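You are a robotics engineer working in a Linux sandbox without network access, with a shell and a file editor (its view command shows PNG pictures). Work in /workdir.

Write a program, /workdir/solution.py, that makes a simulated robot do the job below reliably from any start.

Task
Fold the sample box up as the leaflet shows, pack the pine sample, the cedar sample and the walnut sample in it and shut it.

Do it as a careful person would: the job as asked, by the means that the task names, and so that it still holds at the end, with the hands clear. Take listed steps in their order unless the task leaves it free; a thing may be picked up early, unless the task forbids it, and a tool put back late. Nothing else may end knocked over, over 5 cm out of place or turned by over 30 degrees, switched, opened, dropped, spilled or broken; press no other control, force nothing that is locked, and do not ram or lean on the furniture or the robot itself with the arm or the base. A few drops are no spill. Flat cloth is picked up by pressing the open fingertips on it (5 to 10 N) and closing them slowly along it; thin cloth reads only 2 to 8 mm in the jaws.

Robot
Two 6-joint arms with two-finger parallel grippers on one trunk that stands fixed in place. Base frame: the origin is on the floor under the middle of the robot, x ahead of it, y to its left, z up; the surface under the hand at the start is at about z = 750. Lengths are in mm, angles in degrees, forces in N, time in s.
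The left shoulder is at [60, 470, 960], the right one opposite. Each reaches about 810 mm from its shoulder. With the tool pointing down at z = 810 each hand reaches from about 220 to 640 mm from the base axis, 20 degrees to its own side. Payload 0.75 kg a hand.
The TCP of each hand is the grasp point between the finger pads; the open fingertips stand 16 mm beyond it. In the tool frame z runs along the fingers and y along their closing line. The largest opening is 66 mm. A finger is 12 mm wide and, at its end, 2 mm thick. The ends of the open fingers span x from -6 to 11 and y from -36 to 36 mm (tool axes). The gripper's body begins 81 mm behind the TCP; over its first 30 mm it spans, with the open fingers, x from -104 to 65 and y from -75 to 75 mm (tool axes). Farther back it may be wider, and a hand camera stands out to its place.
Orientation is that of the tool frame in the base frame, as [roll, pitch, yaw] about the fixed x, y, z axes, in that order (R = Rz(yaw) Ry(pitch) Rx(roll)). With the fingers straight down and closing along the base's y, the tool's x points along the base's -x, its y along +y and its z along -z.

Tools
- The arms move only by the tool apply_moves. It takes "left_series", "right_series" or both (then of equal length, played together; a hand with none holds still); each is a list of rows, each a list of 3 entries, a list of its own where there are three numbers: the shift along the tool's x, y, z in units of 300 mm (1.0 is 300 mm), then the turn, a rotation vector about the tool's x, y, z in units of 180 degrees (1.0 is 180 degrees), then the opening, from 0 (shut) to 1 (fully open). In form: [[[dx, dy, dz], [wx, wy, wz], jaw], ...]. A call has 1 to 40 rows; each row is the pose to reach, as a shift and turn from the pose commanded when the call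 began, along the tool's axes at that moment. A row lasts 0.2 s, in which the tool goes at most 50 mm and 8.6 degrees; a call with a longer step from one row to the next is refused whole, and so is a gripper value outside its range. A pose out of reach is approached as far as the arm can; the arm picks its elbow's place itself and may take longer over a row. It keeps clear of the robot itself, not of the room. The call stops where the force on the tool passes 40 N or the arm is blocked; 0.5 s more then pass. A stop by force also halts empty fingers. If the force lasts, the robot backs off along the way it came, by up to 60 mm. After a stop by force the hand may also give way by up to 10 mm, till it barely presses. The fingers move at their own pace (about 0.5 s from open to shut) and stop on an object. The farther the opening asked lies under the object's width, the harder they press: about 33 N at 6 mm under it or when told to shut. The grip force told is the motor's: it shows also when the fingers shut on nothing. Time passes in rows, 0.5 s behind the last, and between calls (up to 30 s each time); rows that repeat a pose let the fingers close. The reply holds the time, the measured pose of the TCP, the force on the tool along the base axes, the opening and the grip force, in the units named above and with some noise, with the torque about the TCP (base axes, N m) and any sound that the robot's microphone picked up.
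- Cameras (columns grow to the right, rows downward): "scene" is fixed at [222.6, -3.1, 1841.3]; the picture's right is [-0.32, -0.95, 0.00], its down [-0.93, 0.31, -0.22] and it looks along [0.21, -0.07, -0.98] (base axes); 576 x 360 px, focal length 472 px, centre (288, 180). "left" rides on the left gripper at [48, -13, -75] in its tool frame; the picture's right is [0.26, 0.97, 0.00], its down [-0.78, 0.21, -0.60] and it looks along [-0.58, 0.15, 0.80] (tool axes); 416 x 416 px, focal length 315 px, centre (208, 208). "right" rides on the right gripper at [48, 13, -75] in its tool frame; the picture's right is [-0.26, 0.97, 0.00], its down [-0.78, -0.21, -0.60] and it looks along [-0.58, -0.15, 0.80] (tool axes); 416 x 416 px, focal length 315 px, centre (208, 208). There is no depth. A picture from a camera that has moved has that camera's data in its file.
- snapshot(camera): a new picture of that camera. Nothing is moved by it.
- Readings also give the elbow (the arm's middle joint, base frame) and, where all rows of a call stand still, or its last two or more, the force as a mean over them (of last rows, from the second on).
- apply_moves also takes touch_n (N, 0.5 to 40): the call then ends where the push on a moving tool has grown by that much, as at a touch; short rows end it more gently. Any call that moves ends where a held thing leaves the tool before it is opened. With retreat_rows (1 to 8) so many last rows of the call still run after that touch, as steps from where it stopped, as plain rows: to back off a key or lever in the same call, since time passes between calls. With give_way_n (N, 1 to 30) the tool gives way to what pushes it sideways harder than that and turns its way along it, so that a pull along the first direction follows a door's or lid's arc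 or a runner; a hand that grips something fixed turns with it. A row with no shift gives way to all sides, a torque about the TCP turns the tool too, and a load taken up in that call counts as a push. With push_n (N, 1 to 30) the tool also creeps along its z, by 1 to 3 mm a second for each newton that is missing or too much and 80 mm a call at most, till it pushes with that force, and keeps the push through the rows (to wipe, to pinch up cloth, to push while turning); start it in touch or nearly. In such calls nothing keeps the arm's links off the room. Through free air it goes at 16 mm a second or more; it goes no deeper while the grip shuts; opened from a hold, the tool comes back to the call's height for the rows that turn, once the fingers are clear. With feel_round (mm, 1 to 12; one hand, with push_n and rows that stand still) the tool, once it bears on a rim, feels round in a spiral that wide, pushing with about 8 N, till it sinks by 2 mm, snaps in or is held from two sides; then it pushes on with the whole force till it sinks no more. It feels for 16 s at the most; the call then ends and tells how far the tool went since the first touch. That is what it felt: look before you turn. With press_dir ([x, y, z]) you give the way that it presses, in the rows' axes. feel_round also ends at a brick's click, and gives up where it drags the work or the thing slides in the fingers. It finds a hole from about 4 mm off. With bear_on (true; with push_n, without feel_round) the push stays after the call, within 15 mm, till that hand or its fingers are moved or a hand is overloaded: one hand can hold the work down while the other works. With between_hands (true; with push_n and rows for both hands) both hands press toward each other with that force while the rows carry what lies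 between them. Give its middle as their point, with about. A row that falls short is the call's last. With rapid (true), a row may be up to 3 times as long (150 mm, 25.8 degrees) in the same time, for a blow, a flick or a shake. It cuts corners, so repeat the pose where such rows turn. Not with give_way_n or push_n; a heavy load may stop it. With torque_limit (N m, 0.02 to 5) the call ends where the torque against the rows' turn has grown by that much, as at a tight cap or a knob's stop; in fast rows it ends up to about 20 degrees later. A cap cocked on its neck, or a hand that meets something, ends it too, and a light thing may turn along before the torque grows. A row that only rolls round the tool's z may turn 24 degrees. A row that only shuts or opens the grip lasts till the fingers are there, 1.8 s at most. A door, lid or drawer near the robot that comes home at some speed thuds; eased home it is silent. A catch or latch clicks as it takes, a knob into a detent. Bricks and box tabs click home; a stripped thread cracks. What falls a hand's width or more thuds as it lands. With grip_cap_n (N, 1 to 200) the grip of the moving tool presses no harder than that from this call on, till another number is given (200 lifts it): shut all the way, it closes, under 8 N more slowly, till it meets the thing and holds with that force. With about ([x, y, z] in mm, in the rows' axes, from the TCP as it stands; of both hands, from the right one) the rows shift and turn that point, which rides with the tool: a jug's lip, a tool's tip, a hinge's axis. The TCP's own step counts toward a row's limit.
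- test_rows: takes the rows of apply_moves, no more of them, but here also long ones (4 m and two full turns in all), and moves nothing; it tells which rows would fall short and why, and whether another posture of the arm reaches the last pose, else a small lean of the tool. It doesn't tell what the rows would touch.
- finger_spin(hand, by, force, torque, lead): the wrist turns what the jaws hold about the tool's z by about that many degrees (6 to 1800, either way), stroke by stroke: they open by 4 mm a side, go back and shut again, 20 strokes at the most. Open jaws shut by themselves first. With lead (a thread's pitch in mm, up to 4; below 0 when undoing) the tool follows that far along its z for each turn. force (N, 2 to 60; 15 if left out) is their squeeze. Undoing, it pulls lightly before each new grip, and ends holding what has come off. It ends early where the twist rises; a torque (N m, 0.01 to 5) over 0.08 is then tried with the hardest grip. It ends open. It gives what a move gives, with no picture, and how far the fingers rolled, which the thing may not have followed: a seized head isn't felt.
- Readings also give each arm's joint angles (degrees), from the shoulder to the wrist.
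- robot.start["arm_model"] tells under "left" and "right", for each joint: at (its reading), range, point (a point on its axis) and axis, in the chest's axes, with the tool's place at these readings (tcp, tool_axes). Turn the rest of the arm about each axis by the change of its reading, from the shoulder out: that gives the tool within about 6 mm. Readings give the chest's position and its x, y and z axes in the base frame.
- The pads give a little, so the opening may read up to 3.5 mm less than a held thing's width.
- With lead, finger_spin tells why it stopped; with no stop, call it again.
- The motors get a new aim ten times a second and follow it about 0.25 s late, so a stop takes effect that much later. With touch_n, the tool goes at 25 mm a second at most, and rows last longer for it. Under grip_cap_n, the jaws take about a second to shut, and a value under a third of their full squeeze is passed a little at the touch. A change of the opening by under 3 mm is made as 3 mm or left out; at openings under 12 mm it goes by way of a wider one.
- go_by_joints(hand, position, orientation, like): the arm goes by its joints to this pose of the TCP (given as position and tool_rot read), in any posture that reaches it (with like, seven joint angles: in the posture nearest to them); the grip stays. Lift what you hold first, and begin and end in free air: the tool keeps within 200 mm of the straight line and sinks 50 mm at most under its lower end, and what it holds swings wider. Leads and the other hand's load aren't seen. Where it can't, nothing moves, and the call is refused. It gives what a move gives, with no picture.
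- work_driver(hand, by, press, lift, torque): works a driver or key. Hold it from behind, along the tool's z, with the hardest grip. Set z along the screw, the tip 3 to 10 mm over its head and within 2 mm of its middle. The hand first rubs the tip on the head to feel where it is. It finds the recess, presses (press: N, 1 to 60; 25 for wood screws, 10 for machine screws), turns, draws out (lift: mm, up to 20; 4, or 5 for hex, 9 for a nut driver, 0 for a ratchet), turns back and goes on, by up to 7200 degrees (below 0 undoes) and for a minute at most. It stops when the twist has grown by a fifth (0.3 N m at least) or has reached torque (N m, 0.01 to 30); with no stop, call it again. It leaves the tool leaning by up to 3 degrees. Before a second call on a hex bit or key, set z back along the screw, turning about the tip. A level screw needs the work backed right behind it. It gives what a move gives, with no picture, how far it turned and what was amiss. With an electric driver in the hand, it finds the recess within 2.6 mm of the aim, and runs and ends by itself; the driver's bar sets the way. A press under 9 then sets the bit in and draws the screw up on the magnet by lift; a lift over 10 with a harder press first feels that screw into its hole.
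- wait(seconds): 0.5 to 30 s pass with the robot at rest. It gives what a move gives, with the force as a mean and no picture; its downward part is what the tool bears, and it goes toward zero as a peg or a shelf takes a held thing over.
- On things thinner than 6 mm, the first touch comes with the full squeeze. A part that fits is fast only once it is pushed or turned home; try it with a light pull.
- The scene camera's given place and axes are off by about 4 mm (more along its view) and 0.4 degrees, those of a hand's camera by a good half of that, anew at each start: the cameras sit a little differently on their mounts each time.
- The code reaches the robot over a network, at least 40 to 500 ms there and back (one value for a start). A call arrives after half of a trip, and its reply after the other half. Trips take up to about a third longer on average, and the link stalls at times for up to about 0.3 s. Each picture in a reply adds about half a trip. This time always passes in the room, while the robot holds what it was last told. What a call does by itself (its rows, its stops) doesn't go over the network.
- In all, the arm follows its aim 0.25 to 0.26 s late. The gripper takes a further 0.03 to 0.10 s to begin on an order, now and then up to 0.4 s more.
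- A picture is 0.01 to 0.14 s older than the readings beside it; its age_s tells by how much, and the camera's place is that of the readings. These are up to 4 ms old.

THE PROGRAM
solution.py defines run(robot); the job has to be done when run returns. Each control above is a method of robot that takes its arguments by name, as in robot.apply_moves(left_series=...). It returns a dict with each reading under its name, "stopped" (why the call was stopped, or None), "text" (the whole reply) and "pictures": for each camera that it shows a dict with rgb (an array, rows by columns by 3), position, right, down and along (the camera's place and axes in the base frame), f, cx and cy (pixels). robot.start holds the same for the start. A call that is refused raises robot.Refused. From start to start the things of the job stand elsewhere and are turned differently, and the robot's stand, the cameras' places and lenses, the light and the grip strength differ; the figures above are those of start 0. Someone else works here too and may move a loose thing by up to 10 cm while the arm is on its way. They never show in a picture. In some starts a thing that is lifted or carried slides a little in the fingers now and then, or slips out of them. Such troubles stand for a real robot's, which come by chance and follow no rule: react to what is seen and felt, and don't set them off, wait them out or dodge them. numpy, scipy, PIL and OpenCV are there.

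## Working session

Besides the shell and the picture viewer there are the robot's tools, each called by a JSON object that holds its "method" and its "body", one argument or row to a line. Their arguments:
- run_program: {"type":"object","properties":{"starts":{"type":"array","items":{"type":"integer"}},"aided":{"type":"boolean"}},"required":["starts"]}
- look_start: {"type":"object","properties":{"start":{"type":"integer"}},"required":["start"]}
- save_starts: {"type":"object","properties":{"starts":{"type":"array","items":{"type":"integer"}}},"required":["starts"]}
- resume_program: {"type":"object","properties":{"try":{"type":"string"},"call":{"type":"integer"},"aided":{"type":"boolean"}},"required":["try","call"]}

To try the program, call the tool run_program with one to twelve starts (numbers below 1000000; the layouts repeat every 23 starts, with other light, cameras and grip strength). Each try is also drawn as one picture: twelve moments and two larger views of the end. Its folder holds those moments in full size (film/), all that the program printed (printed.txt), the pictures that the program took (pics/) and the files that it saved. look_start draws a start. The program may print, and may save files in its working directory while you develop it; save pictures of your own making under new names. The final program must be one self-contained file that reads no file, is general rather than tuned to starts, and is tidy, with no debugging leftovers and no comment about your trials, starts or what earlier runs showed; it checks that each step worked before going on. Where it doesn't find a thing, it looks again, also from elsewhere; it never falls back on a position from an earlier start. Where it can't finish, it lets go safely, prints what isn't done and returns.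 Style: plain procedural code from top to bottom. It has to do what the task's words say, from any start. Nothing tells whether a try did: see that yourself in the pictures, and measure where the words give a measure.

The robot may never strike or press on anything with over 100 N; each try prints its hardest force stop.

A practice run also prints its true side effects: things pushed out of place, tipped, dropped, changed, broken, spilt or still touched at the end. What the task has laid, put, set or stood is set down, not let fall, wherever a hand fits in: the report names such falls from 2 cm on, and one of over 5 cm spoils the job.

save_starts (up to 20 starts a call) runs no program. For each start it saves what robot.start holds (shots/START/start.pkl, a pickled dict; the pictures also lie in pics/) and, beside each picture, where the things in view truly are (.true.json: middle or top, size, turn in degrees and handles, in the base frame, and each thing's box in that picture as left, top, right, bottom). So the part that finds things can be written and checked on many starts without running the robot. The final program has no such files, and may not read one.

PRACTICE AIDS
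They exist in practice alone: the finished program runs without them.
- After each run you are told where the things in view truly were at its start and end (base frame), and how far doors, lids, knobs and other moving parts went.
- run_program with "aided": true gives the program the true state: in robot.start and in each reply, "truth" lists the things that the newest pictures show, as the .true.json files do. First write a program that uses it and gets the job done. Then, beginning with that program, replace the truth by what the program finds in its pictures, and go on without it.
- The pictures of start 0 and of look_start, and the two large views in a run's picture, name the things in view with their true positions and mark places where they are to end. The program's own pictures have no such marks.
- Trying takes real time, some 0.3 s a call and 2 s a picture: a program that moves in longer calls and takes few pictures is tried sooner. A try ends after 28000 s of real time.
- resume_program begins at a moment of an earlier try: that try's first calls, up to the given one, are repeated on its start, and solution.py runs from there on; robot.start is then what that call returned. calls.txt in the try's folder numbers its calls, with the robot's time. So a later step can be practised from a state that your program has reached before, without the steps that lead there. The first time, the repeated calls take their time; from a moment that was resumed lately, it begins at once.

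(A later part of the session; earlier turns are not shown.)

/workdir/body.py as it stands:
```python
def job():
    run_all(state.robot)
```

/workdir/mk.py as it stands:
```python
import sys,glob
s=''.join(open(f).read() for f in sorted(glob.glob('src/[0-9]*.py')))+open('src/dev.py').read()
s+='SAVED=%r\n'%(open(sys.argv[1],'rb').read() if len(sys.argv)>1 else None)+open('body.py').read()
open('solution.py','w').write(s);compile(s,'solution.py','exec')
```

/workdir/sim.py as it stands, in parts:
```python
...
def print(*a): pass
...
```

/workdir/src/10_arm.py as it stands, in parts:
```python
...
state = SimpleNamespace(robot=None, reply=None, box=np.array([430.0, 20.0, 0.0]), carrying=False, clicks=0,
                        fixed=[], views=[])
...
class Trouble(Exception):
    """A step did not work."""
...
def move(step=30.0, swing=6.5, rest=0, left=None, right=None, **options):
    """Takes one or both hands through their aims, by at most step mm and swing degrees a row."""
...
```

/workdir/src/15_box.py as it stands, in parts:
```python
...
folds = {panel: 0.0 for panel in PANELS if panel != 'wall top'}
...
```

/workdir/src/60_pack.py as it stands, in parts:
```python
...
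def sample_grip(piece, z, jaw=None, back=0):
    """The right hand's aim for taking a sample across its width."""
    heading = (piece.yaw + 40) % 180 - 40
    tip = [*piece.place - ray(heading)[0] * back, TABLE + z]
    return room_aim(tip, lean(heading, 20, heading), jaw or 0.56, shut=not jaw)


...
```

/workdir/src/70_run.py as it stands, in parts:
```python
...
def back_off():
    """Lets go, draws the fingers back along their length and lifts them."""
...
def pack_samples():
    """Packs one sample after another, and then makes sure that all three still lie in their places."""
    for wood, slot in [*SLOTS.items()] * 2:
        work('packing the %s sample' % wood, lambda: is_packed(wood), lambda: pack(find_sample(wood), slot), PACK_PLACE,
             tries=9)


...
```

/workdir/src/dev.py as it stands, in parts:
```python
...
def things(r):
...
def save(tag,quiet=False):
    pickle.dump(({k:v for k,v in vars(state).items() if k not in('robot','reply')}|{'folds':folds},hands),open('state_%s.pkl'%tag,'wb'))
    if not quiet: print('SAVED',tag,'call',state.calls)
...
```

{"method": "run_program", "body": {
  "starts": [430,409,410,411,412,413,414]
}}

```text
start 430: the program ran to its end; ended at 904 s after 419 calls; force stops 0; side effects: none; picture: runs/088_start430/film.png
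truly, at the start (base frame, mm): sample box middle [441.0, 10.0, 751.0], turned -11.0 degrees; pine sample middle [329.0, -266.0, 763.0], turned -115.0 degrees; sample box inside top [442.0, 11.0, 753.0], turned -11.0 degrees; cedar sample middle [418.0, -266.0, 763.0], turned -74.0 degrees; walnut sample middle [557.0, -262.0, 763.0], turned -75.0 degrees; sample box inner wall middle [408.0, -162.0, 752.0], turned to 0.0 degrees (shut 90.0, open 0.0); sample box wall top middle [413.0, -134.0, 752.0], turned to 0.0 degrees (shut 90.0, open 0.0); sample box left side middle [331.0, 31.0, 751.0], turned to 0.0 degrees (shut 90.0, open 0.0); sample box right front ear middle [529.0, -127.0, 751.0], turned to 0.0 degrees (shut 90.0, open 0.0); sample box left back ear middle [354.0, 146.0, 752.0], turned to 0.0 degrees (shut 90.0, open 0.0); sample box front wall middle [419.0, -105.0, 751.0], turned to 0.0 degrees (shut 90.0, open 0.0); sample box left front ear middle [309.0, -84.0, 751.0], turned to 0.0 degrees (shut 90.0, open 0.0); sample box back wall middle [464.0, 125.0, 751.0], turned to -0.0 degrees (shut 90.0, open 0.0); sample box left lid wing middle [386.0, 258.0, 751.0], turned to 0.0 degrees (shut 90.0, open 0.0); sample box right side middle [552.0, -12.0, 751.0], turned to 0.0 degrees (shut 90.0, open 0.0); sample box lid middle [486.0, 235.0, 751.0], turned to 0.0 degrees (shut 90.0, open 0.0)
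truly, at the end (base frame, mm): sample box wall top middle [405.0, -48.0, 803.0], turned to 89.4 degrees (shut 90.0, open 0.0); sample box front wall middle [405.0, -52.0, 777.0], turned to 89.5 degrees (shut 90.0, open 0.0); sample box lid flap middle [405.0, -41.0, 780.0], turned to 85.4 degrees (shut 90.0, open 0.0); sample box inner wall middle [405.0, -45.0, 777.0], turned to 91.0 degrees (shut 90.0, open 0.0); sample box lid middle [406.0, 47.0, 802.0], turned to 93.0 degrees (shut 90.0, open 0.0); sample box left lid wing middle [323.0, 45.0, 782.0], turned to 88.0 degrees (shut 90.0, open 0.0); sample box right side middle [492.0, 39.0, 777.0], turned to 90.0 degrees (shut 90.0, open 0.0); sample box left side middle [319.0, 41.0, 777.0], turned to 90.0 degrees (shut 90.0, open 0.0); sample box back wall middle [407.0, 133.0, 777.0], turned to 87.5 degrees (shut 90.0, open 0.0)
truly, parts that move: sample box inner wall turns from 90 (shut) to 0 (open) degrees: 0 at the start, 0 to 111 on the way, 91 at the end; sample box wall top turns from 90 (shut) to 0 (open) degrees: 0 at the start, 0 to 97 on the way, 89.4 at the end; sample box left side turns from 90 (shut) to 0 (open) degrees: 0 at the start, 0 to 161.1 on the way, 90 at the end; sample box right front ear turns from 90 (shut) to 0 (open) degrees: 0 at the start, -77.9 to 155.1 on the way, 89.6 at the end; sample box left back ear turns from 90 (shut) to 0 (open) degrees: 0 at the start, -78.8 to 157.4 on the way, 89.5 at the end; sample box front wall turns from 90 (shut) to 0 (open) degrees: 0 at the start, -0.1 to 90.7 on the way, 89.5 at the end; sample box left front ear turns from 90 (shut) to 0 (open) degrees: 0 at the start, -78.8 to 153.1 on the way, 89.6 at the end; sample box back wall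 turns from 90 (shut) to 0 (open) degrees: -0 at the start, -0.2 to 90.6 on the way, 87.5 at the end
The box is folded, packed and shut.

start 409: the program ran to its end; ended at 849 s after 415 calls; force stops 0; side effects: none; picture: runs/088_start409/film.png
truly, at the start (base frame, mm): sample box middle [420.0, 11.0, 751.0], turned -22.0 degrees; pine sample middle [316.0, -256.0, 763.0], turned -90.0 degrees; sample box inside top [420.0, 13.0, 753.0], turned -22.0 degrees; cedar sample middle [536.0, -317.0, 763.0], turned -87.0 degrees; walnut sample middle [613.0, -305.0, 763.0], turned -107.0 degrees; sample box left side middle [315.0, 53.0, 751.0], turned to 0.0 degrees (shut 90.0, open 0.0); sample box left front ear middle [272.0, -56.0, 751.0], turned to -0.0 degrees (shut 90.0, open 0.0); sample box left back ear middle [359.0, 161.0, 751.0], turned to 0.0 degrees (shut 90.0, open 0.0); sample box front wall middle [376.0, -98.0, 751.0], turned to -0.0 degrees (shut 90.0, open 0.0); sample box back wall middle [463.0, 120.0, 751.0], turned to -0.0 degrees (shut 90.0, open 0.0); sample box wall top middle [365.0, -124.0, 751.0], turned to -0.0 degrees (shut 90.0, open 0.0); sample box inner wall middle [354.0, -151.0, 751.0], turned to 0.0 degrees (shut 90.0, open 0.0); sample box right side middle [524.0, -31.0, 751.0], turned to 0.0 degrees (shut 90.0, open 0.0); sample box right front ear middle [480.0, -139.0, 751.0], turned to -0.0 degrees (shut 90.0, open 0.0); sample box right back ear middle [567.0, 78.0, 751.0], turned to 0.0 degrees (shut 90.0, open 0.0); sample box left lid wing middle [412.0, 265.0, 751.0], turned to 0.0 degrees (shut 90.0, open 0.0)
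truly, at the end (base frame, mm): sample box wall top middle [399.0, -42.0, 803.0], turned to 85.6 degrees (shut 90.0, open 0.0); sample box front wall middle [399.0, -46.0, 777.0], turned to 89.5 degrees (shut 90.0, open 0.0); sample box lid flap middle [399.0, -35.0, 781.0], turned to 85.8 degrees (shut 90.0, open 0.0); sample box inner wall middle [399.0, -39.0, 778.0], turned to 94.9 degrees (shut 90.0, open 0.0); sample box lid middle [398.0, 53.0, 802.0], turned to 92.6 degrees (shut 90.0, open 0.0); sample box right lid wing middle [481.0, 51.0, 782.0], turned to 88.6 degrees (shut 90.0, open 0.0); sample box left lid wing middle [315.0, 49.0, 782.0], turned to 88.0 degrees (shut 90.0, open 0.0); sample box right side middle [485.0, 47.0, 777.0], turned to 90.2 degrees (shut 90.0, open 0.0); sample box left side middle [312.0, 45.0, 777.0], turned to 90.1 degrees (shut 90.0, open 0.0); sample box back wall middle [397.0, 139.0, 777.0], turned to 87.5 degrees (shut 90.0, open 0.0); leaflet middle [745.0, -16.0, 883.0], turned -83.0 degrees
truly, parts that move: sample box left side turns from 90 (shut) to 0 (open) degrees: 0 at the start, 0 to 160.9 on the way, 90.1 at the end; sample box left front ear turns from 90 (shut) to 0 (open) degrees: -0 at the start, -78.5 to 151.9 on the way, 89.6 at the end; sample box left back ear turns from 90 (shut) to 0 (open) degrees: 0 at the start, -78.5 to 159.4 on the way, 89.5 at the end; sample box front wall turns from 90 (shut) to 0 (open) degrees: -0 at the start, -0.1 to 90.8 on the way, 89.5 at the end; sample box back wall turns from 90 (shut) to 0 (open) degrees: -0 at the start, -0.5 to 90.6 on the way, 87.5 at the end; sample box wall top turns from 90 (shut) to 0 (open) degrees: -0 at the start, -0 to 97.5 on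 the way, 85.6 at the end; sample box inner wall turns from 90 (shut) to 0 (open) degrees: 0 at the start, 0 to 117.2 on the way, 94.9 at the end; sample box right side turns from 90 (shut) to 0 (open) degrees: 0 at the start, 0 to 160.9 on the way, 90.2 at the end
The box is folded, packed and shut.

start 410: the program ran to its end; ended at 968 s after 429 calls; force stops 0; side effects: none; picture: runs/088_start410/film.png
truly, at the start (base frame, mm): sample box middle [396.0, 12.0, 751.0], turned 15.0 degrees; pine sample middle [372.0, -276.0, 763.0], turned -93.0 degrees; sample box inside top [395.0, 14.0, 753.0], turned 15.0 degrees; cedar sample middle [440.0, -309.0, 763.0], turned -89.0 degrees; walnut sample middle [577.0, -272.0, 763.0], turned -76.0 degrees; sample box back wall middle [366.0, 125.0, 751.0], turned to -0.0 degrees (shut 90.0, open 0.0); sample box left side middle [287.0, -17.0, 751.0], turned to 0.0 degrees (shut 90.0, open 0.0); sample box left back ear middle [258.0, 96.0, 751.0], turned to 0.0 degrees (shut 90.0, open 0.0); sample box right side middle [504.0, 41.0, 751.0], turned to 0.0 degrees (shut 90.0, open 0.0); sample box right back ear middle [474.0, 154.0, 751.0], turned to 0.0 degrees (shut 90.0, open 0.0); sample box front wall middle [426.0, -101.0, 751.0], turned to -0.0 degrees (shut 90.0, open 0.0); sample box left front ear middle [317.0, -130.0, 751.0], turned to -0.0 degrees (shut 90.0, open 0.0); sample box lid middle [337.0, 234.0, 751.0], turned to -0.0 degrees (shut 90.0, open 0.0); sample box left lid wing middle [238.0, 211.0, 751.0], turned to 0.0 degrees (shut 90.0, open 0.0); sample box wall top middle [433.0, -129.0, 751.0], turned to -0.0 degrees (shut 90.0, open 0.0); sample box right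 front ear middle [534.0, -73.0, 751.0], turned to -0.0 degrees (shut 90.0, open 0.0)
truly, at the end (base frame, mm): sample box wall top middle [395.0, -46.0, 803.0], turned to 89.0 degrees (shut 90.0, open 0.0); sample box lid flap middle [395.0, -39.0, 783.0], turned to 86.3 degrees (shut 90.0, open 0.0); sample box front wall middle [395.0, -50.0, 777.0], turned to 89.5 degrees (shut 90.0, open 0.0); sample box inner wall middle [395.0, -43.0, 777.0], turned to 91.5 degrees (shut 90.0, open 0.0); sample box lid middle [394.0, 49.0, 803.0], turned to 92.0 degrees (shut 90.0, open 0.0); sample box left lid wing middle [312.0, 45.0, 783.0], turned to 88.1 degrees (shut 90.0, open 0.0); sample box right side middle [481.0, 43.0, 777.0], turned to 90.0 degrees (shut 90.0, open 0.0); sample box left side middle [308.0, 42.0, 777.0], turned to 90.0 degrees (shut 90.0, open 0.0); sample box back wall middle [394.0, 135.0, 777.0], turned to 87.5 degrees (shut 90.0, open 0.0)
truly, parts that move: sample box back wall turns from 90 (shut) to 0 (open) degrees: -0 at the start, -0.2 to 90.7 on the way, 87.5 at the end; sample box left side turns from 90 (shut) to 0 (open) degrees: 0 at the start, 0 to 161.2 on the way, 90 at the end; sample box left back ear turns from 90 (shut) to 0 (open) degrees: 0 at the start, -78.9 to 156.5 on the way, 89.5 at the end; sample box right side turns from 90 (shut) to 0 (open) degrees: 0 at the start, 0 to 160.9 on the way, 90 at the end; sample box right back ear turns from 90 (shut) to 0 (open) degrees: 0 at the start, -78.5 to 163.9 on the way, 89.5 at the end; sample box front wall turns from 90 (shut) to 0 (open) degrees: -0 at the start, -0.1 to 90.8 on the way, 89.5 at the end; sample box left front ear turns from 90 (shut) to 0 (open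) degrees: -0 at the start, -78.9 to 150.1 on the way, 89.6 at the end; sample box lid turns from 90 (shut) to 0 (open) degrees: -0 at the start, -1.1 to 92.1 on the way, 92 at the end
The box is folded, packed and shut.

start 411: the program ran to its end; ended at 875 s after 426 calls; force stops 0; side effects: none; picture: runs/088_start411/film.png
truly, at the start (base frame, mm): sample box middle [392.0, 28.0, 751.0], turned 5.0 degrees; pine sample middle [394.0, -252.0, 763.0], turned -98.0 degrees; sample box inside top [391.0, 30.0, 753.0], turned 5.0 degrees; cedar sample middle [494.0, -246.0, 763.0], turned -91.0 degrees; walnut sample middle [588.0, -267.0, 763.0], turned -116.0 degrees; sample box inner wall middle [408.0, -145.0, 751.0], turned to -0.0 degrees (shut 90.0, open 0.0); sample box left side middle [280.0, 18.0, 751.0], turned to 0.0 degrees (shut 90.0, open 0.0); sample box wall top middle [405.0, -117.0, 751.0], turned to -0.0 degrees (shut 90.0, open 0.0); sample box left back ear middle [269.0, 134.0, 751.0], turned to 0.0 degrees (shut 90.0, open 0.0); sample box left front ear middle [291.0, -99.0, 751.0], turned to -0.0 degrees (shut 90.0, open 0.0); sample box front wall middle [402.0, -88.0, 751.0], turned to -0.0 degrees (shut 90.0, open 0.0); sample box back wall middle [381.0, 145.0, 751.0], turned to -0.0 degrees (shut 90.0, open 0.0); sample box right front ear middle [514.0, -78.0, 751.0], turned to -0.0 degrees (shut 90.0, open 0.0); sample box left lid wing middle [269.0, 251.0, 751.0], turned to 0.0 degrees (shut 90.0, open 0.0); sample box right side middle [503.0, 39.0, 751.0], turned to 0.0 degrees (shut 90.0, open 0.0); sample box lid middle [371.0, 257.0, 751.0], turned to 0.0 degrees (shut 90.0, open 0.0)
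truly, at the end (base frame, mm): sample box wall top middle [404.0, -49.0, 803.0], turned to 89.1 degrees (shut 90.0, open 0.0); sample box front wall middle [404.0, -53.0, 777.0], turned to 89.5 degrees (shut 90.0, open 0.0); sample box lid flap middle [404.0, -42.0, 781.0], turned to 85.7 degrees (shut 90.0, open 0.0); sample box inner wall middle [404.0, -46.0, 777.0], turned to 91.4 degrees (shut 90.0, open 0.0); sample box lid middle [404.0, 46.0, 802.0], turned to 92.6 degrees (shut 90.0, open 0.0); sample box right lid wing middle [487.0, 43.0, 782.0], turned to 88.0 degrees (shut 90.0, open 0.0); sample box right side middle [491.0, 39.0, 777.0], turned to 89.9 degrees (shut 90.0, open 0.0); sample box left lid wing middle [322.0, 43.0, 782.0], turned to 88.0 degrees (shut 90.0, open 0.0); sample box left side middle [318.0, 40.0, 777.0], turned to 89.9 degrees (shut 90.0, open 0.0); sample box back wall middle [405.0, 132.0, 777.0], turned to 87.5 degrees (shut 90.0, open 0.0)
truly, parts that move: sample box inner wall turns from 90 (shut) to 0 (open) degrees: -0 at the start, -0 to 110 on the way, 91.4 at the end; sample box left side turns from 90 (shut) to 0 (open) degrees: 0 at the start, 0 to 161.4 on the way, 89.9 at the end; sample box wall top turns from 90 (shut) to 0 (open) degrees: -0 at the start, -0 to 96.4 on the way, 89.1 at the end; sample box left back ear turns from 90 (shut) to 0 (open) degrees: 0 at the start, -78.9 to 158.2 on the way, 89.5 at the end; sample box left front ear turns from 90 (shut) to 0 (open) degrees: -0 at the start, -78.9 to 148.1 on the way, 89.6 at the end; sample box front wall turns from 90 (shut) to 0 (open) degrees: -0 at the start, -0.1 to 90.9 on the way, 89.5 at the end; sample box back wall turns from 90 (shut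) to 0 (open) degrees: -0 at the start, -0.4 to 90.6 on the way, 87.5 at the end; sample box right front ear turns from 90 (shut) to 0 (open) degrees: -0 at the start, -78.9 to 161.1 on the way, 89.6 at the end
The box is folded, packed and shut.

start 412: the program ran to its end; ended at 912 s after 431 calls; force stops 0; side effects: none; picture: runs/088_start412/film.png
truly, at the start (base frame, mm): sample box middle [468.0, 25.0, 751.0], turned 8.0 degrees; pine sample middle [333.0, -211.0, 763.0], turned -111.0 degrees; sample box inside top [467.0, 27.0, 753.0], turned 8.0 degrees; cedar sample middle [478.0, -281.0, 763.0], turned -123.0 degrees; walnut sample middle [597.0, -329.0, 763.0], turned -74.0 degrees; sample box left side middle [357.0, 10.0, 751.0], turned to 0.0 degrees (shut 90.0, open 0.0); sample box left back ear middle [341.0, 126.0, 751.0], turned to 0.0 degrees (shut 90.0, open 0.0); sample box left front ear middle [373.0, -107.0, 751.0], turned to -0.0 degrees (shut 90.0, open 0.0); sample box inner wall middle [491.0, -148.0, 751.0], turned to 0.0 degrees (shut 90.0, open 0.0); sample box wall top middle [488.0, -120.0, 751.0], turned to -0.0 degrees (shut 90.0, open 0.0); sample box back wall middle [452.0, 141.0, 751.0], turned to -0.0 degrees (shut 90.0, open 0.0); sample box front wall middle [484.0, -91.0, 751.0], turned to -0.0 degrees (shut 90.0, open 0.0); sample box left lid wing middle [335.0, 242.0, 751.0], turned to 0.0 degrees (shut 90.0, open 0.0); sample box lid middle [437.0, 252.0, 751.0], turned to 0.0 degrees (shut 90.0, open 0.0); sample box right front ear middle [595.0, -76.0, 751.0], turned to -0.0 degrees (shut 90.0, open 0.0); sample box right side middle [579.0, 40.0, 751.0], turned to 0.0 degrees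 (shut 90.0, open 0.0)
truly, at the end (base frame, mm): sample box wall top middle [390.0, -42.0, 803.0], turned to 86.2 degrees (shut 90.0, open 0.0); sample box lid flap middle [391.0, -34.0, 782.0], turned to 86.1 degrees (shut 90.0, open 0.0); sample box front wall middle [390.0, -45.0, 777.0], turned to 89.5 degrees (shut 90.0, open 0.0); sample box inner wall middle [390.0, -39.0, 778.0], turned to 94.3 degrees (shut 90.0, open 0.0); sample box lid middle [391.0, 54.0, 803.0], turned to 92.3 degrees (shut 90.0, open 0.0); sample box right lid wing middle [474.0, 49.0, 783.0], turned to 88.5 degrees (shut 90.0, open 0.0); sample box left lid wing middle [309.0, 51.0, 783.0], turned to 88.0 degrees (shut 90.0, open 0.0); sample box right side middle [478.0, 46.0, 777.0], turned to 89.3 degrees (shut 90.0, open 0.0); sample box left side middle [305.0, 47.0, 777.0], turned to 89.3 degrees (shut 90.0, open 0.0); sample box back wall middle [392.0, 139.0, 777.0], turned to 87.5 degrees (shut 90.0, open 0.0)
truly, parts that move: sample box left side turns from 90 (shut) to 0 (open) degrees: 0 at the start, 0 to 160.7 on the way, 89.3 at the end; sample box left back ear turns from 90 (shut) to 0 (open) degrees: 0 at the start, -77.8 to 161.4 on the way, 89.4 at the end; sample box left front ear turns from 90 (shut) to 0 (open) degrees: -0 at the start, -77.8 to 151 on the way, 89.6 at the end; sample box inner wall turns from 90 (shut) to 0 (open) degrees: 0 at the start, 0 to 116 on the way, 94.3 at the end; sample box wall top turns from 90 (shut) to 0 (open) degrees: -0 at the start, -0 to 86.9 on the way, 86.2 at the end; sample box back wall turns from 90 (shut) to 0 (open) degrees: -0 at the start, -0.6 to 90.7 on the way, 87.5 at the end; sample box front wall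 turns from 90 (shut) to 0 (open) degrees: -0 at the start, -0.1 to 90.6 on the way, 89.5 at the end; sample box left lid wing turns from 90 (shut) to 0 (open) degrees: 0 at the start, 0 to 150.1 on the way, 88 at the end
The box is folded, packed and shut.

start 413: the program ran to its end; ended at 886 s after 424 calls; force stops 0; side effects: none; picture: runs/088_start413/film.png
truly, at the start (base frame, mm): sample box middle [415.0, 30.0, 751.0], turned -28.0 degrees; pine sample middle [391.0, -268.0, 763.0], turned -98.0 degrees; sample box inside top [416.0, 32.0, 753.0], turned -28.0 degrees; cedar sample middle [481.0, -254.0, 763.0], turned -55.0 degrees; walnut sample middle [583.0, -164.0, 763.0], turned -83.0 degrees; sample box left side middle [316.0, 83.0, 751.0], turned to 0.0 degrees (shut 90.0, open 0.0); sample box left front ear middle [262.0, -21.0, 751.0], turned to -0.0 degrees (shut 90.0, open 0.0); sample box front wall middle [361.0, -74.0, 751.0], turned to -0.0 degrees (shut 90.0, open 0.0); sample box left back ear middle [371.0, 186.0, 751.0], turned to 0.0 degrees (shut 90.0, open 0.0); sample box back wall middle [470.0, 134.0, 751.0], turned to -0.0 degrees (shut 90.0, open 0.0); sample box wall top middle [347.0, -99.0, 751.0], turned to -0.0 degrees (shut 90.0, open 0.0); sample box inner wall middle [334.0, -124.0, 751.0], turned to 0.0 degrees (shut 90.0, open 0.0); sample box right side middle [515.0, -22.0, 751.0], turned to 0.0 degrees (shut 90.0, open 0.0); sample box right front ear middle [460.0, -126.0, 751.0], turned to -0.0 degrees (shut 90.0, open 0.0); sample box right back ear middle [569.0, 81.0, 751.0], turned to 0.0 degrees (shut 90.0, open 0.0); sample box left lid wing middle [434.0, 284.0, 751.0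], turned to 0.0 degrees (shut 90.0, open 0.0)
truly, at the end (base frame, mm): sample box wall top middle [401.0, -45.0, 803.0], turned to 89.5 degrees (shut 90.0, open 0.0); sample box lid flap middle [401.0, -37.0, 783.0], turned to 86.2 degrees (shut 90.0, open 0.0); sample box front wall middle [401.0, -48.0, 777.0], turned to 89.5 degrees (shut 90.0, open 0.0); sample box inner wall middle [401.0, -41.0, 777.0], turned to 91.0 degrees (shut 90.0, open 0.0); sample box lid middle [401.0, 51.0, 803.0], turned to 92.2 degrees (shut 90.0, open 0.0); sample box right lid wing middle [484.0, 48.0, 783.0], turned to 88.3 degrees (shut 90.0, open 0.0); sample box left lid wing middle [319.0, 47.0, 783.0], turned to 88.0 degrees (shut 90.0, open 0.0); sample box right side middle [488.0, 44.0, 777.0], turned to 90.0 degrees (shut 90.0, open 0.0); sample box left side middle [315.0, 44.0, 777.0], turned to 90.0 degrees (shut 90.0, open 0.0); sample box back wall middle [401.0, 137.0, 777.0], turned to 87.5 degrees (shut 90.0, open 0.0)
truly, parts that move: sample box left side turns from 90 (shut) to 0 (open) degrees: 0 at the start, 0 to 160.6 on the way, 90 at the end; sample box left front ear turns from 90 (shut) to 0 (open) degrees: -0 at the start, -77.6 to 153.2 on the way, 89.6 at the end; sample box front wall turns from 90 (shut) to 0 (open) degrees: -0 at the start, -0.1 to 91 on the way, 89.5 at the end; sample box left back ear turns from 90 (shut) to 0 (open) degrees: 0 at the start, -77.6 to 157.3 on the way, 89.5 at the end; sample box back wall turns from 90 (shut) to 0 (open) degrees: -0 at the start, -0.3 to 90.6 on the way, 87.5 at the end; sample box wall top turns from 90 (shut) to 0 (open) degrees: -0 at the start, -0 to 97 on the way, 89.5 at the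 end; sample box inner wall turns from 90 (shut) to 0 (open) degrees: 0 at the start, 0 to 112.7 on the way, 91 at the end; sample box right side turns from 90 (shut) to 0 (open) degrees: 0 at the start, 0 to 160.8 on the way, 90 at the end
The box is folded, packed and shut.

start 414: the program ran to its end; ended at 904 s after 415 calls; force stops 0; side effects: none; picture: runs/088_start414/film.png
truly, at the start (base frame, mm): sample box middle [456.0, 33.0, 751.0], turned -10.0 degrees; pine sample middle [325.0, -287.0, 763.0], turned -91.0 degrees; sample box inside top [456.0, 35.0, 753.0], turned -10.0 degrees; cedar sample middle [509.0, -255.0, 763.0], turned -90.0 degrees; walnut sample middle [571.0, -342.0, 763.0], turned -80.0 degrees; sample box left side middle [346.0, 53.0, 751.0], turned to 0.0 degrees (shut 90.0, open 0.0); sample box left back ear middle [367.0, 168.0, 751.0], turned to 0.0 degrees (shut 90.0, open 0.0); sample box back wall middle [477.0, 149.0, 751.0], turned to -0.0 degrees (shut 90.0, open 0.0); sample box left front ear middle [325.0, -62.0, 751.0], turned to -0.0 degrees (shut 90.0, open 0.0); sample box front wall middle [435.0, -82.0, 751.0], turned to -0.0 degrees (shut 90.0, open 0.0); sample box left lid wing middle [398.0, 280.0, 751.0], turned to 0.0 degrees (shut 90.0, open 0.0); sample box wall top middle [430.0, -111.0, 751.0], turned to -0.0 degrees (shut 90.0, open 0.0); sample box inner wall middle [425.0, -139.0, 751.0], turned to 0.0 degrees (shut 90.0, open 0.0); sample box right side middle [566.0, 13.0, 751.0], turned to 0.0 degrees (shut 90.0, open 0.0); sample box lid middle [497.0, 259.0, 751.0], turned to 0.0 degrees (shut 90.0, open 0.0); sample box right back ear middle [587.0, 128.0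, 751.0], turned to 0.0 degrees (shut 90.0, open 0.0)
truly, at the end (base frame, mm): sample box wall top middle [391.0, -49.0, 803.0], turned to 88.7 degrees (shut 90.0, open 0.0); sample box front wall middle [391.0, -53.0, 777.0], turned to 89.5 degrees (shut 90.0, open 0.0); sample box lid flap middle [392.0, -42.0, 781.0], turned to 85.8 degrees (shut 90.0, open 0.0); sample box inner wall middle [392.0, -46.0, 778.0], turned to 91.8 degrees (shut 90.0, open 0.0); sample box lid middle [395.0, 46.0, 802.0], turned to 92.6 degrees (shut 90.0, open 0.0); sample box right lid wing middle [477.0, 40.0, 782.0], turned to 88.0 degrees (shut 90.0, open 0.0); sample box right side middle [481.0, 36.0, 777.0], turned to 90.0 degrees (shut 90.0, open 0.0); sample box left lid wing middle [312.0, 45.0, 782.0], turned to 88.2 degrees (shut 90.0, open 0.0); sample box left side middle [308.0, 42.0, 777.0], turned to 90.0 degrees (shut 90.0, open 0.0); sample box back wall middle [397.0, 132.0, 777.0], turned to 87.5 degrees (shut 90.0, open 0.0); leaflet middle [758.0, -10.0, 883.0], turned -83.0 degrees
truly, parts that move: sample box left side turns from 90 (shut) to 0 (open) degrees: 0 at the start, 0 to 160.6 on the way, 90 at the end; sample box left back ear turns from 90 (shut) to 0 (open) degrees: 0 at the start, -77.5 to 156.6 on the way, 89.5 at the end; sample box back wall turns from 90 (shut) to 0 (open) degrees: -0 at the start, -0.2 to 90.6 on the way, 87.5 at the end; sample box left front ear turns from 90 (shut) to 0 (open) degrees: -0 at the start, -77.6 to 153.1 on the way, 89.6 at the end; sample box front wall turns from 90 (shut) to 0 (open) degrees: -0 at the start, -0.1 to 90.8 on the way, 89.5 at the end; sample box left lid wing turns from 90 (shut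) to 0 (open) degrees: 0 at the start, -0.2 to 150.6 on the way, 88.2 at the end; sample box wall top turns from 90 (shut) to 0 (open) degrees: -0 at the start, -0 to 97 on the way, 88.7 at the end; sample box inner wall turns from 90 (shut) to 0 (open) degrees: 0 at the start, 0 to 110.7 on the way, 91.8 at the end
The box is folded, packed and shut.
```

```bash
cd /workdir && cat > tmp/chk.py <<'E'
import sys,glob,json,numpy as np
from PIL import Image,ImageDraw
cols=[]
for run in sys.argv[1:]:
    L=sorted(glob.glob('runs/%s/pics/*left.png'%run)); R=sorted(glob.glob('runs/%s/pics/*right.png'%run))
    num=lambda f:int(f.split('/')[-1][:3])
    looks=[r for r in R if any(0<num(r)-num(l)<=2 for l in L)]
    ims=[Image.open(f).convert('RGB').crop((90,50,330,330)) for f in looks[-3:]]
    ImageDraw.Draw(ims[0]).text((3,3),run,fill=(0,255,255)); cols.append(np.vstack([np.array(i) for i in ims]))
Image.fromarray(np.hstack(cols)).save('tmp/a.png')
E
python3 tmp/chk.py 088_start430 088_start409 088_start410 088_start411 088_start412 088_start413 088_start414
```

```text
(no output)
```

View /workdir/tmp/a.png

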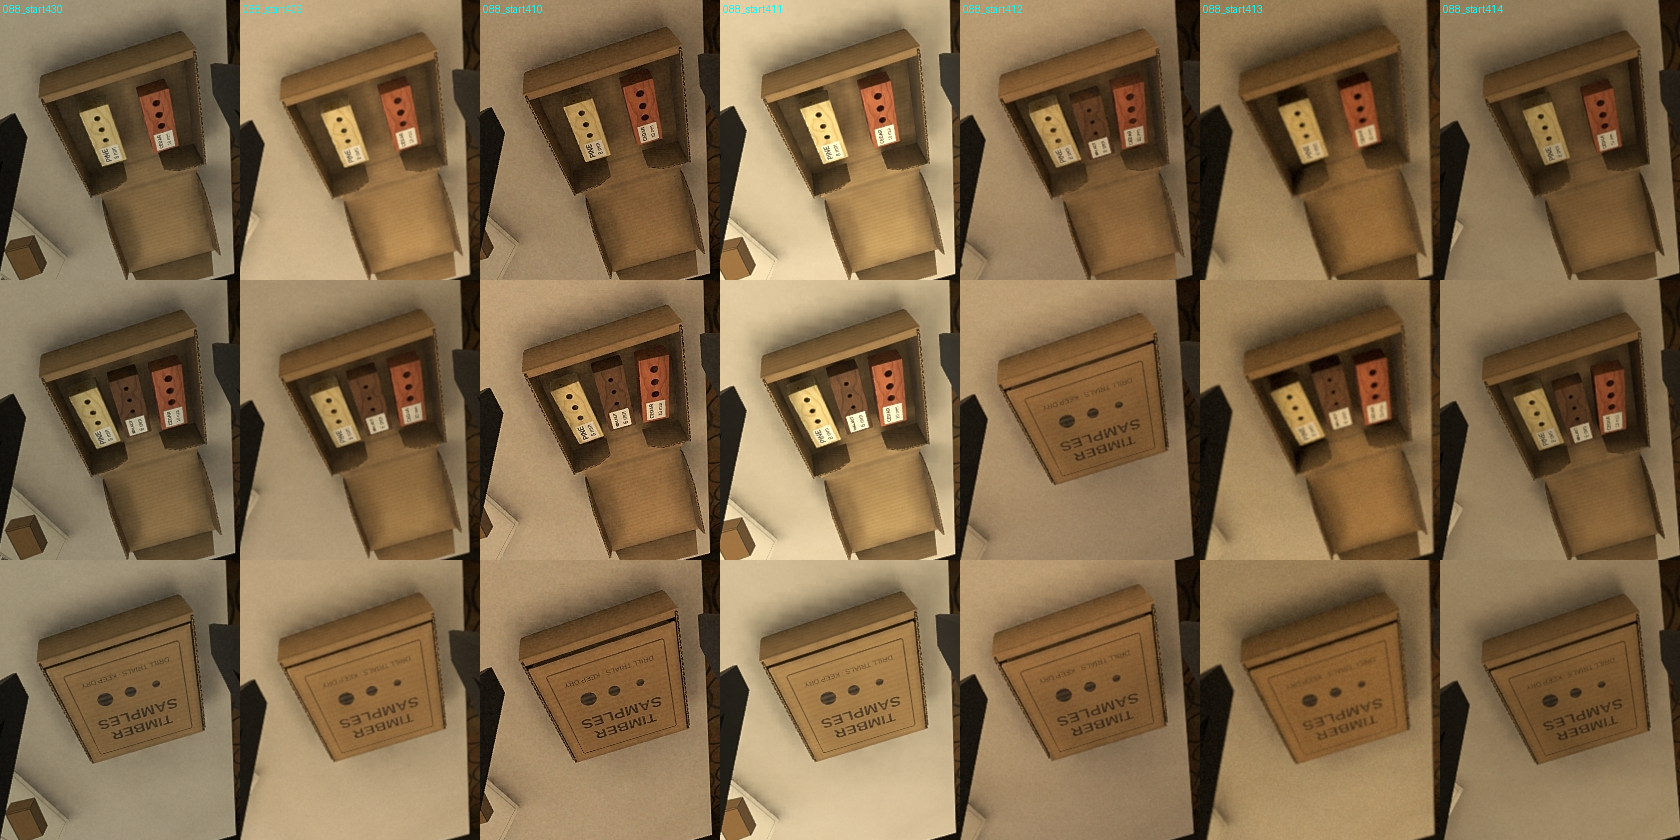

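```bash
cd /workdir && cat > tmp/put.py <<'E'
def job():
    state.verbose=False
    state.fixed.append('lid'); folds.update({'back wall':8,'lid':15,'flap':59})
    real=held_offset; puts={k:list(v) for k,v in PUTS.items()}
    def hook(piece):
        r=real(piece)
        if puts.get(piece.wood):
            x,y,yaw=puts[piece.wood].pop(0); p=SimpleNamespace(place=np.array([x,y],float),yaw=yaw)
            move(right=[sample_grip(piece,90),sample_grip(p,90),sample_grip(p,30),sample_grip(p,14)],step=20)
            state.carrying=False
            move(right=sample_grip(p,14,0.8),rest=3); move(right=sample_grip(p,80,0.8))
            T=things(state.robot.snapshot(camera='right')); t=T.get(piece.wood+' sample'); print(state.calls,'put',t and (t['centre'],t['yaw'],t['tilt']))
            raise Trouble('put')
        return r
    globals()['held_offset']=hook
    try: pack_samples()
    except Trouble as t: print('STOP',t); back_off()
    print(state.samples)
E
(echo "PUTS={'pine':[(690,-360,90),(300,-430,55),(300,-150,90)],'cedar':[(420,-100,0),(620,-440,135),(400,-112,90)],'walnut':[(560,-60,90),(670,-200,110),(500,-150,45)]}"; cat tmp/put.py) > body.py; python3 mk.py runs/080_start307/state_339.pkl
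```

```text
(no output)
```

{"method": "resume_program", "body": {
  "try": "080_start307",
  "call": 339,
  "aided": true
}}

```text
start 307: the program ran to its end; ended at 1917 s after 664 calls; force stops 0; side effects: none; picture: runs/089_start307/film.png
truly, at the start (base frame, mm): sample box middle [452.0, 20.0, 751.0], turned 0.0 degrees; pine sample middle [316.0, -282.0, 763.0], turned -103.0 degrees; sample box inside top [452.0, 22.0, 753.0], turned 0.0 degrees; cedar sample middle [440.0, -281.0, 763.0], turned -108.0 degrees; walnut sample middle [534.0, -278.0, 763.0], turned -90.0 degrees; sample box inner wall middle [451.0, -154.0, 751.0], turned to 0.0 degrees (shut 90.0, open 0.0); sample box left side middle [340.0, 21.0, 751.0], turned to 0.0 degrees (shut 90.0, open 0.0); sample box wall top middle [451.0, -126.0, 751.0], turned to -0.0 degrees (shut 90.0, open 0.0); sample box left back ear middle [340.0, 137.0, 751.0], turned to 0.0 degrees (shut 90.0, open 0.0); sample box front wall middle [451.0, -97.0, 751.0], turned to -0.0 degrees (shut 90.0, open 0.0); sample box left front ear middle [339.0, -97.0, 751.0], turned to -0.0 degrees (shut 90.0, open 0.0); sample box back wall middle [452.0, 137.0, 751.0], turned to -0.0 degrees (shut 90.0, open 0.0); sample box right front ear middle [563.0, -98.0, 751.0], turned to -0.0 degrees (shut 90.0, open 0.0); sample box left lid wing middle [351.0, 253.0, 751.0], turned to 0.0 degrees (shut 90.0, open 0.0); sample box lid middle [453.0, 249.0, 751.0], turned to 0.0 degrees (shut 90.0, open 0.0); sample box right side middle [564.0, 19.0, 751.0], turned to 0.0 degrees (shut 90.0, open 0.0)
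truly, at the end (base frame, mm): sample box middle [373.0, 45.0, 751.0], turned -1.0 degrees; pine sample middle [439.0, 37.0, 766.0], turned -91.0 degrees; sample box inside top [373.0, 47.0, 753.0], turned -1.0 degrees; cedar sample middle [324.0, 47.0, 766.0], turned -92.0 degrees; walnut sample middle [377.0, 39.0, 766.0], turned -90.0 degrees; sample box wall top middle [372.0, -44.0, 803.0], turned to 82.7 degrees (shut 90.0, open 0.0); sample box front wall middle [372.0, -47.0, 777.0], turned to 89.5 degrees (shut 90.0, open 0.0); sample box inner wall middle [372.0, -40.0, 778.0], turned to 96.4 degrees (shut 90.0, open 0.0); sample box lid flap middle [376.0, 354.0, 836.0], turned to 59.1 degrees (shut 90.0, open 0.0); sample box right side middle [459.0, 44.0, 777.0], turned to 90.3 degrees (shut 90.0, open 0.0); sample box left lid wing middle [293.0, 266.0, 806.0], turned to 88.7 degrees (shut 90.0, open 0.0); sample box left side middle [286.0, 46.0, 777.0], turned to 89.9 degrees (shut 90.0, open 0.0); sample box right lid wing middle [457.0, 265.0, 806.0], turned to 89.4 degrees (shut 90.0, open 0.0); sample box lid middle [375.0, 269.0, 786.0], turned to 13.4 degrees (shut 90.0, open 0.0); sample box right back ear middle [432.0, 132.0, 777.0], turned to 91.7 degrees (shut 90.0, open 0.0); sample box left back ear middle [316.0, 132.0, 777.0], turned to 93.2 degrees (shut 90.0, open 0.0)
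truly, parts that move: sample box inner wall turns from 90 (shut) to 0 (open) degrees: 0 at the start, 0 to 97 on the way, 96.4 at the end; sample box left side turns from 90 (shut) to 0 (open) degrees: 0 at the start, 0 to 89.9 on the way, 89.9 at the end; sample box wall top turns from 90 (shut) to 0 (open) degrees: -0 at the start, -0 to 89.1 on the way, 82.7 at the end; sample box left back ear turns from 90 (shut) to 0 (open) degrees: 0 at the start, 0 to 93.6 on the way, 93.2 at the end; sample box front wall turns from 90 (shut) to 0 (open) degrees: -0 at the start, -0 to 90 on the way, 89.5 at the end; sample box left front ear turns from 90 (shut) to 0 (open) degrees: -0 at the start, -0 to -0 on the way, -0 at the end; sample box back wall turns from 90 (shut) to 0 (open) degrees: -0 at the start, -0 to 8 on the way, 6.3 at the end; sample box right front ear turns from 90 (shut) to 0 (open) degrees: -0 at the start, -0 to 89.6 on the way, 89.6 at the end
355 put ([690.0, -368.0, 763.0], -95.0, 0)
packing the pine sample: put
384 put ([298.0, -435.0, 763.0], -126.0, 0)
packing the pine sample: put
402 put ([296.0, -153.0, 763.0], -90.0, 0)
packing the pine sample: put
444 put ([416.0, -104.0, 763.0], 180.0, 0)
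packing the cedar sample: put
491 put ([620.0, -451.0, 763.0], -47.0, 0)
packing the cedar sample: put
packing the cedar sample: the cedar sample is not where it should be
563 put ([397.0, -115.0, 763.0], -92.0, 0)
packing the cedar sample: put
607 put ([555.0, -67.0, 763.0], -92.0, 0)
packing the walnut sample: put
#624 1297s take_sample | r [155 -106 13] e[-0.7 -0.8 -2.2] F[1 1 3] 3 w57.6/0 NEAR LIMIT right [ 35.2  66.6  35.2  14.2  66.  -58. ]
#625 1299s take_sample | r [155 -106 13] e[-0.2 -1. -2.5] F[-10 -7 1] 13 w37.2/33 NEAR LIMIT right [ 35.2  66.7  35.1  14.2  66.  -57.9]
631 put ([663.0, -208.0, 763.0], -70.0, 0)
packing the walnut sample: put
#644 1338s take_sample | r [262 -244 30] e[-1.4 2.2 -5.9] F[-12 -6 4] 14 w56.4/0 NEAR LIMIT right [ 19.   67.9  30.8  18.1  66.  -94.5]
#645 1339s settle | r [260 -245 27] e[-3.1 1.1 -9.5] F[22 8 -6] 24 w56.4/0 NEAR LIMIT right [ 19.   67.3  32.6  18.4  65.  -95.1]
656 put ([496.0, -155.0, 763.0], -135.0, 0)
packing the walnut sample: put
#696 1426s take_sample | r [62 3 17] e[-0.9 1.3 -1.3] F[0 0 3] 3 w47.2/0 NEAR LIMIT right [ 48.   66.7  34.8  13.9  62.8 -53.9]
#697 1427s take_sample | r [62 3 16] e[-1.1 1.3 -1.8] F[6 8 -1] 10 w40.2/33 NEAR LIMIT right [ 48.   66.8  34.8  13.8  62.9 -54. ]
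packing the pine sample: the pine sample was missed
#797 1591s take_sample | r [68 -2 13] e[-0.9 -0.3 -5. ] F[7 7 0] 10 w39.6/33 NEAR LIMIT right [ 48.5  66.6  35.1  11.7  64.4 -47.3]
#872 1711s take_sample | r [69 -2 14] e[0.6 -0.8 -3.5] F[1 2 3] 4 w47.4/0 NEAR LIMIT right [ 48.4  66.6  34.7  11.6  64.8 -46.5]
#912 1775s take_sample | r [66 -4 14] e[-2.3 -1.4 -4.4] F[-12 -13 1] 18 w39.6/33 NEAR LIMIT right [ 48.6  66.6  34.7  11.5  66.2 -47. ]
#948 1832s take_sample | r [65 -4 13] e[-2.5 -0.4 -4.7] F[-10 -10 3] 15 w47.4/0 NEAR LIMIT right [ 48.4  67.3  33.3  11.7  67.4 -47.2]
#949 1833s take_sample | r [67 -3 13] e[-0.5 0.7 -5.3] F[15 15 -5] 21 w39.6/33 NEAR LIMIT right [ 48.4  67.1  34.1  11.7  66.1 -47.2]
STOP packing the pine sample did not work
{'pine': array([439.,  37., 766., -91.,   0.]), 'cedar': array([324.,  47., 766., -92.,   0.]), 'walnut': array([377.,  39., 766., -90.,   0.])}
```

```bash
cd /workdir && awk '/^#65[6-9]/{p=1} p' runs/089_start307/log.txt | grep -vE "^seen|look|settle" | cut -c1-150 | head -64; grep "^packed pine" runs/089_start307/log.txt | cut -c1-44 | tr '\n' ' '
```

```text
#657 1358s back_off | r [96 -196 81] e[0.5 0.1 1.6] F[4 4 -4] 7 w52.4/0
#658 1361s back_off | r [84 -209 192] e[-0.7 -1.4 0.7] F[3 2 -3] 5 w52.4/0
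== 662 ptws 0.89 403,45,0  
packed walnut [  96.5 -193. ] [48.5 49.1] 1.0236131757250908
#663 1371s make_room | r [-1 3 18] e[-0.6 -1.5 -0.5] F[0 -1 3] 3 w7.2/0
#664 1374s make_room | r [-1 4 20] e[-1. 0.1 1.2] F[-9 -12 2] 15 w43.2/0
#665 1376s make_room | r [-1 -13 96] e[-1.3 -3.4 -4.2] F[7 9 -3] 12 w39.2/0
#666 1379s take_sample | r [78 -214 48] e[-1.4 -3. 2.3] F[-8 -5 3] 10 w59.6/0
close [ 0.  -2.9] -1.0416266760099688 1.0048359522124624
#669 1383s take_sample | r [96 -196 36] e[-0.1 0.2 -0.5] F[-8 -7 1] 11 w56.4/0
#670 1385s take_sample | r [94 -197 12] e[-2.6 -1. -2.7] F[-4 -2 4] 6 w56.4/0
#671 1387s take_sample | r [95 -196 12] e[-1.5 0.3 -2.5] F[-1 -2 0] 2 w37.0/33
#672 1388s pack | r [96 -196 50] e[-0.3 -0.4 -1.9] F[0 0 -8] 8 w37.0/33
held [5.2 2.3] 1.0608233879340196 -358.99491399474584
#674 1393s pack | r [-3 3 84] e[-2.9 -0.6 -0.2] F[-10 -13 0] 16 w37.0/33
held [2.5 5.1] 1.079268244968941 -358.86203999859094
#676 1396s pack | r [-3 -2 49] e[-3. -1. -0.9] F[0 1 3] 3 w37.0/33
#679 1400s pack | r [-1 -4 16] e[-1. -2.9 -1.9] F[-6 -5 6] 10 w37.0/33
#680 1401s pack | r [1 -3 17] e[1.1 -2.3 -1.1] F[-6 -9 1] 11 w37.0/33
#681 1403s pack | r [2 -2 17] e[2.4 -0.9 -0.6] F[-3 -6 1] 7 w46.0/0
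#682 1405s pack | r [1 -11 99] e[0.9 -1.1 -1.3] F[1 1 -5] 5 w56.0/0
== 686 ptws 0.89 403,45,0  f=54(59)
packed walnut [ 2.3 -0.3] [19.3 50.1] 1.0263157894736843
packed pine [62.6  2.5] [23.9 51.6] 1.0055249039233052
#687 1415s take_sample | r [65 -39 63] e[-1.7 -1.7 -1. ] F[-8 -8 2] 11 w59.0/0
close [ 0. -1.] 0.0 1.0055249039233052
#693 1422s take_sample | r [65 -2 43] e[2.2 -3.2 4. ] F[-12 -15 2] 19 w47.2/0
#696 1426s take_sample | r [62 3 17] e[-0.9 1.3 -1.3] F[0 0 3] 3 w47.2/0 NEAR LIMIT right [ 48.   66.7  34.8  13.9  62.8 -53.9]
#697 1427s take_sample | r [62 3 16] e[-1.1 1.3 -1.8] F[6 8 -1] 10 w40.2/33 NEAR LIMIT right [ 48.   66.8  34.8  13.8  62.9 -54. ]
#698 1429s back_off | r [59 2 9] e[-2.2 -0.8 -7. ] F[16 17 -5] 24 w53.2/0
#699 1432s back_off | r [59 -14 122] e[-2. 0.8 -5.1] F[2 1 -5] 6 w53.2/0
== 703 ptps 0.89 396,44,1  f=54(59)
packed pine [68.2  1. ] [19.1 50. ] 1.0003462004604322
#704 1441s take_sample | r [67 -40 64] e[-1.2 -0.9 0.4] F[1 1 3] 3 w60.0/0
close [ 1.  -0.1] -0.038635044389138784 1.0266531159542718
#706 1444s take_sample | r [67 1 41] e[-2.3 -0.4 2. ] F[-14 -15 1] 21 w48.0/0
#709 1448s take_sample | r [69 0 17] e[0. -1. -1.3] F[1 1 2] 2 w48.0/0
#710 1449s take_sample | r [68 -1 14] e[-0.9 -1.8 -4.3] F[8 8 2] 11 w39.8/32
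#711 1451s pack | r [67 -4 40] e[-2.4 -5.2 -11.9] F[2 1 -7] 7 w39.6/33
held [ 4.2 12.9] 1.1578947368421053 -361.5061504090737
#713 1454s pack | r [46 1 74] e[-1.7 -2.7 -10.3] F[2 3 -7] 8 w39.6/33
held [ 2.4 10. ] 1.079268244968941 -360.0184561068958
#715 1456s pack | r [48 -7 48] e[0.5 -1.6 -2.4] F[9 11 -4] 15 w39.6/33
#717 1459s pack | r [46 -9 14] e[-1.3 -2.9 -3.7] F[-9 -10 7] 15 w39.6/33
#718 1460s pack | r [48 -8 15] e[1. -1.7 -3.2] F[4 3 0] 5 w39.6/33
#719 1462s pack | r [49 -6 18] e[1.1 -0.4 0.4] F[1 1 0] 1 w46.8/0
#720 1464s pack | r [45 -12 97] e[1.8 -2.5 -3.4] F[2 1 -5] 6 w55.6/0
== 724 ptps 0.89 377,37,1  fbe=94 f=54(59) fw=92
packed pine [67.5  1.4] [19.8 50.3] 1.0266531159542718
#725 1474s take_front | r [-1 -89 70] e[-1.1 -1. 0.3] F[-5 -8 2] 10 w34.8/0
#726 1476s take_front | r [0 -90 21] e[0.2 -2.2 0.9] F[-5 -10 2] 12 w34.8/0
#728 1479s take_front | r [0 -87 20] e[0.2 0.7 -0. ] F[-3 -7 12] 14 w8.4/33
#729 1480s shift_box | r [12 -84 20] e[-5.5 2.3 -0.1] F[-8 -9 3] 12 w8.4/33
#730 1482s shift_box | r [12 -84 20] e[-5.2 2.5 -0.1] F[-5 -5 14] 15 w8.4/33
#731 1483s leave_front | r [-5 -85 20] e[-5.1 2.6 -0.2] F[-8 -8 4] 12 w8.4/33
#732 1485s leave_front | r [-1 -85 20] e[-0.8 2.8 0.2] F[-3 -4 1] 5 w33.2/0
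#733 1486s leave_front | r [-1 -88 68] e[-1.3 0.1 -1.6] F[7 11 -3] 13 w33.2/0
== 737 ptps 0.89 390,43,1  
#738 1497s take_sample | r [68 -41 64] e[-0.3 -1.2 -0.3] F[-1 0 3] 3 w60.0/0
close [ 0.9 -1. ] -1.4688007143858215 1.0263157894736843
#740 1499s take_sample | r [69 -2 42] e[0.3 -1.6 2.5] F[-14 -16 1] 21 w48.0/0
#743 1503s take_sample | r [67 0 17] e[-1.3 0. -1.5] F[1 1 4] 4 w48.0/0
#744 1505s take_sample | r [67 0 16] e[-1.3 0.5 -1.7] F[-13 -15 3] 20 w39.8/33
#745 1506s pack | r [66 -3 40] e[-2.6 -2.4 -11.9] F[4 4 -8] 9 w39.6/33
packed pine [ -71.4 -315.9] [28.6 52.8] 0.99 packed pine [ 299.4 -395.5] [22.5 51.2] 0.97 packed pine [ -86.4 -468.2] [44.1 51.9] 1.00 packed pine [ -94.5 -186.9] [20.8 50.7] 1.00 packed pine [37.4 -1.4] [19.4 50.2] 1.0 packed pine [62.6  2.5] [23.9 51.6] 1.005524 packed pine [68.2  1. ] [19.1 50. ] 1.000346 packed pine [67.5  1.4] [19.8 50.3] 1.026653 packed pine [67.5 -0.3] [19.1 50. ] 1.0 packed pine [67.1 -2. ] [19. 50.] 1.0 packed pine [68.1 -0.9] [19.1 50. ] 1.0 packed pine [67.4 -2.6] [19.7 50.3] 1.000346 packed pine [67.1 -2.6] [19. 50.] 1.0 packed pine [67.1 -3.4] [19.3 50.1] 1.0 packed pine [67.6 -4.7] [19. 50.] 1.0 
```

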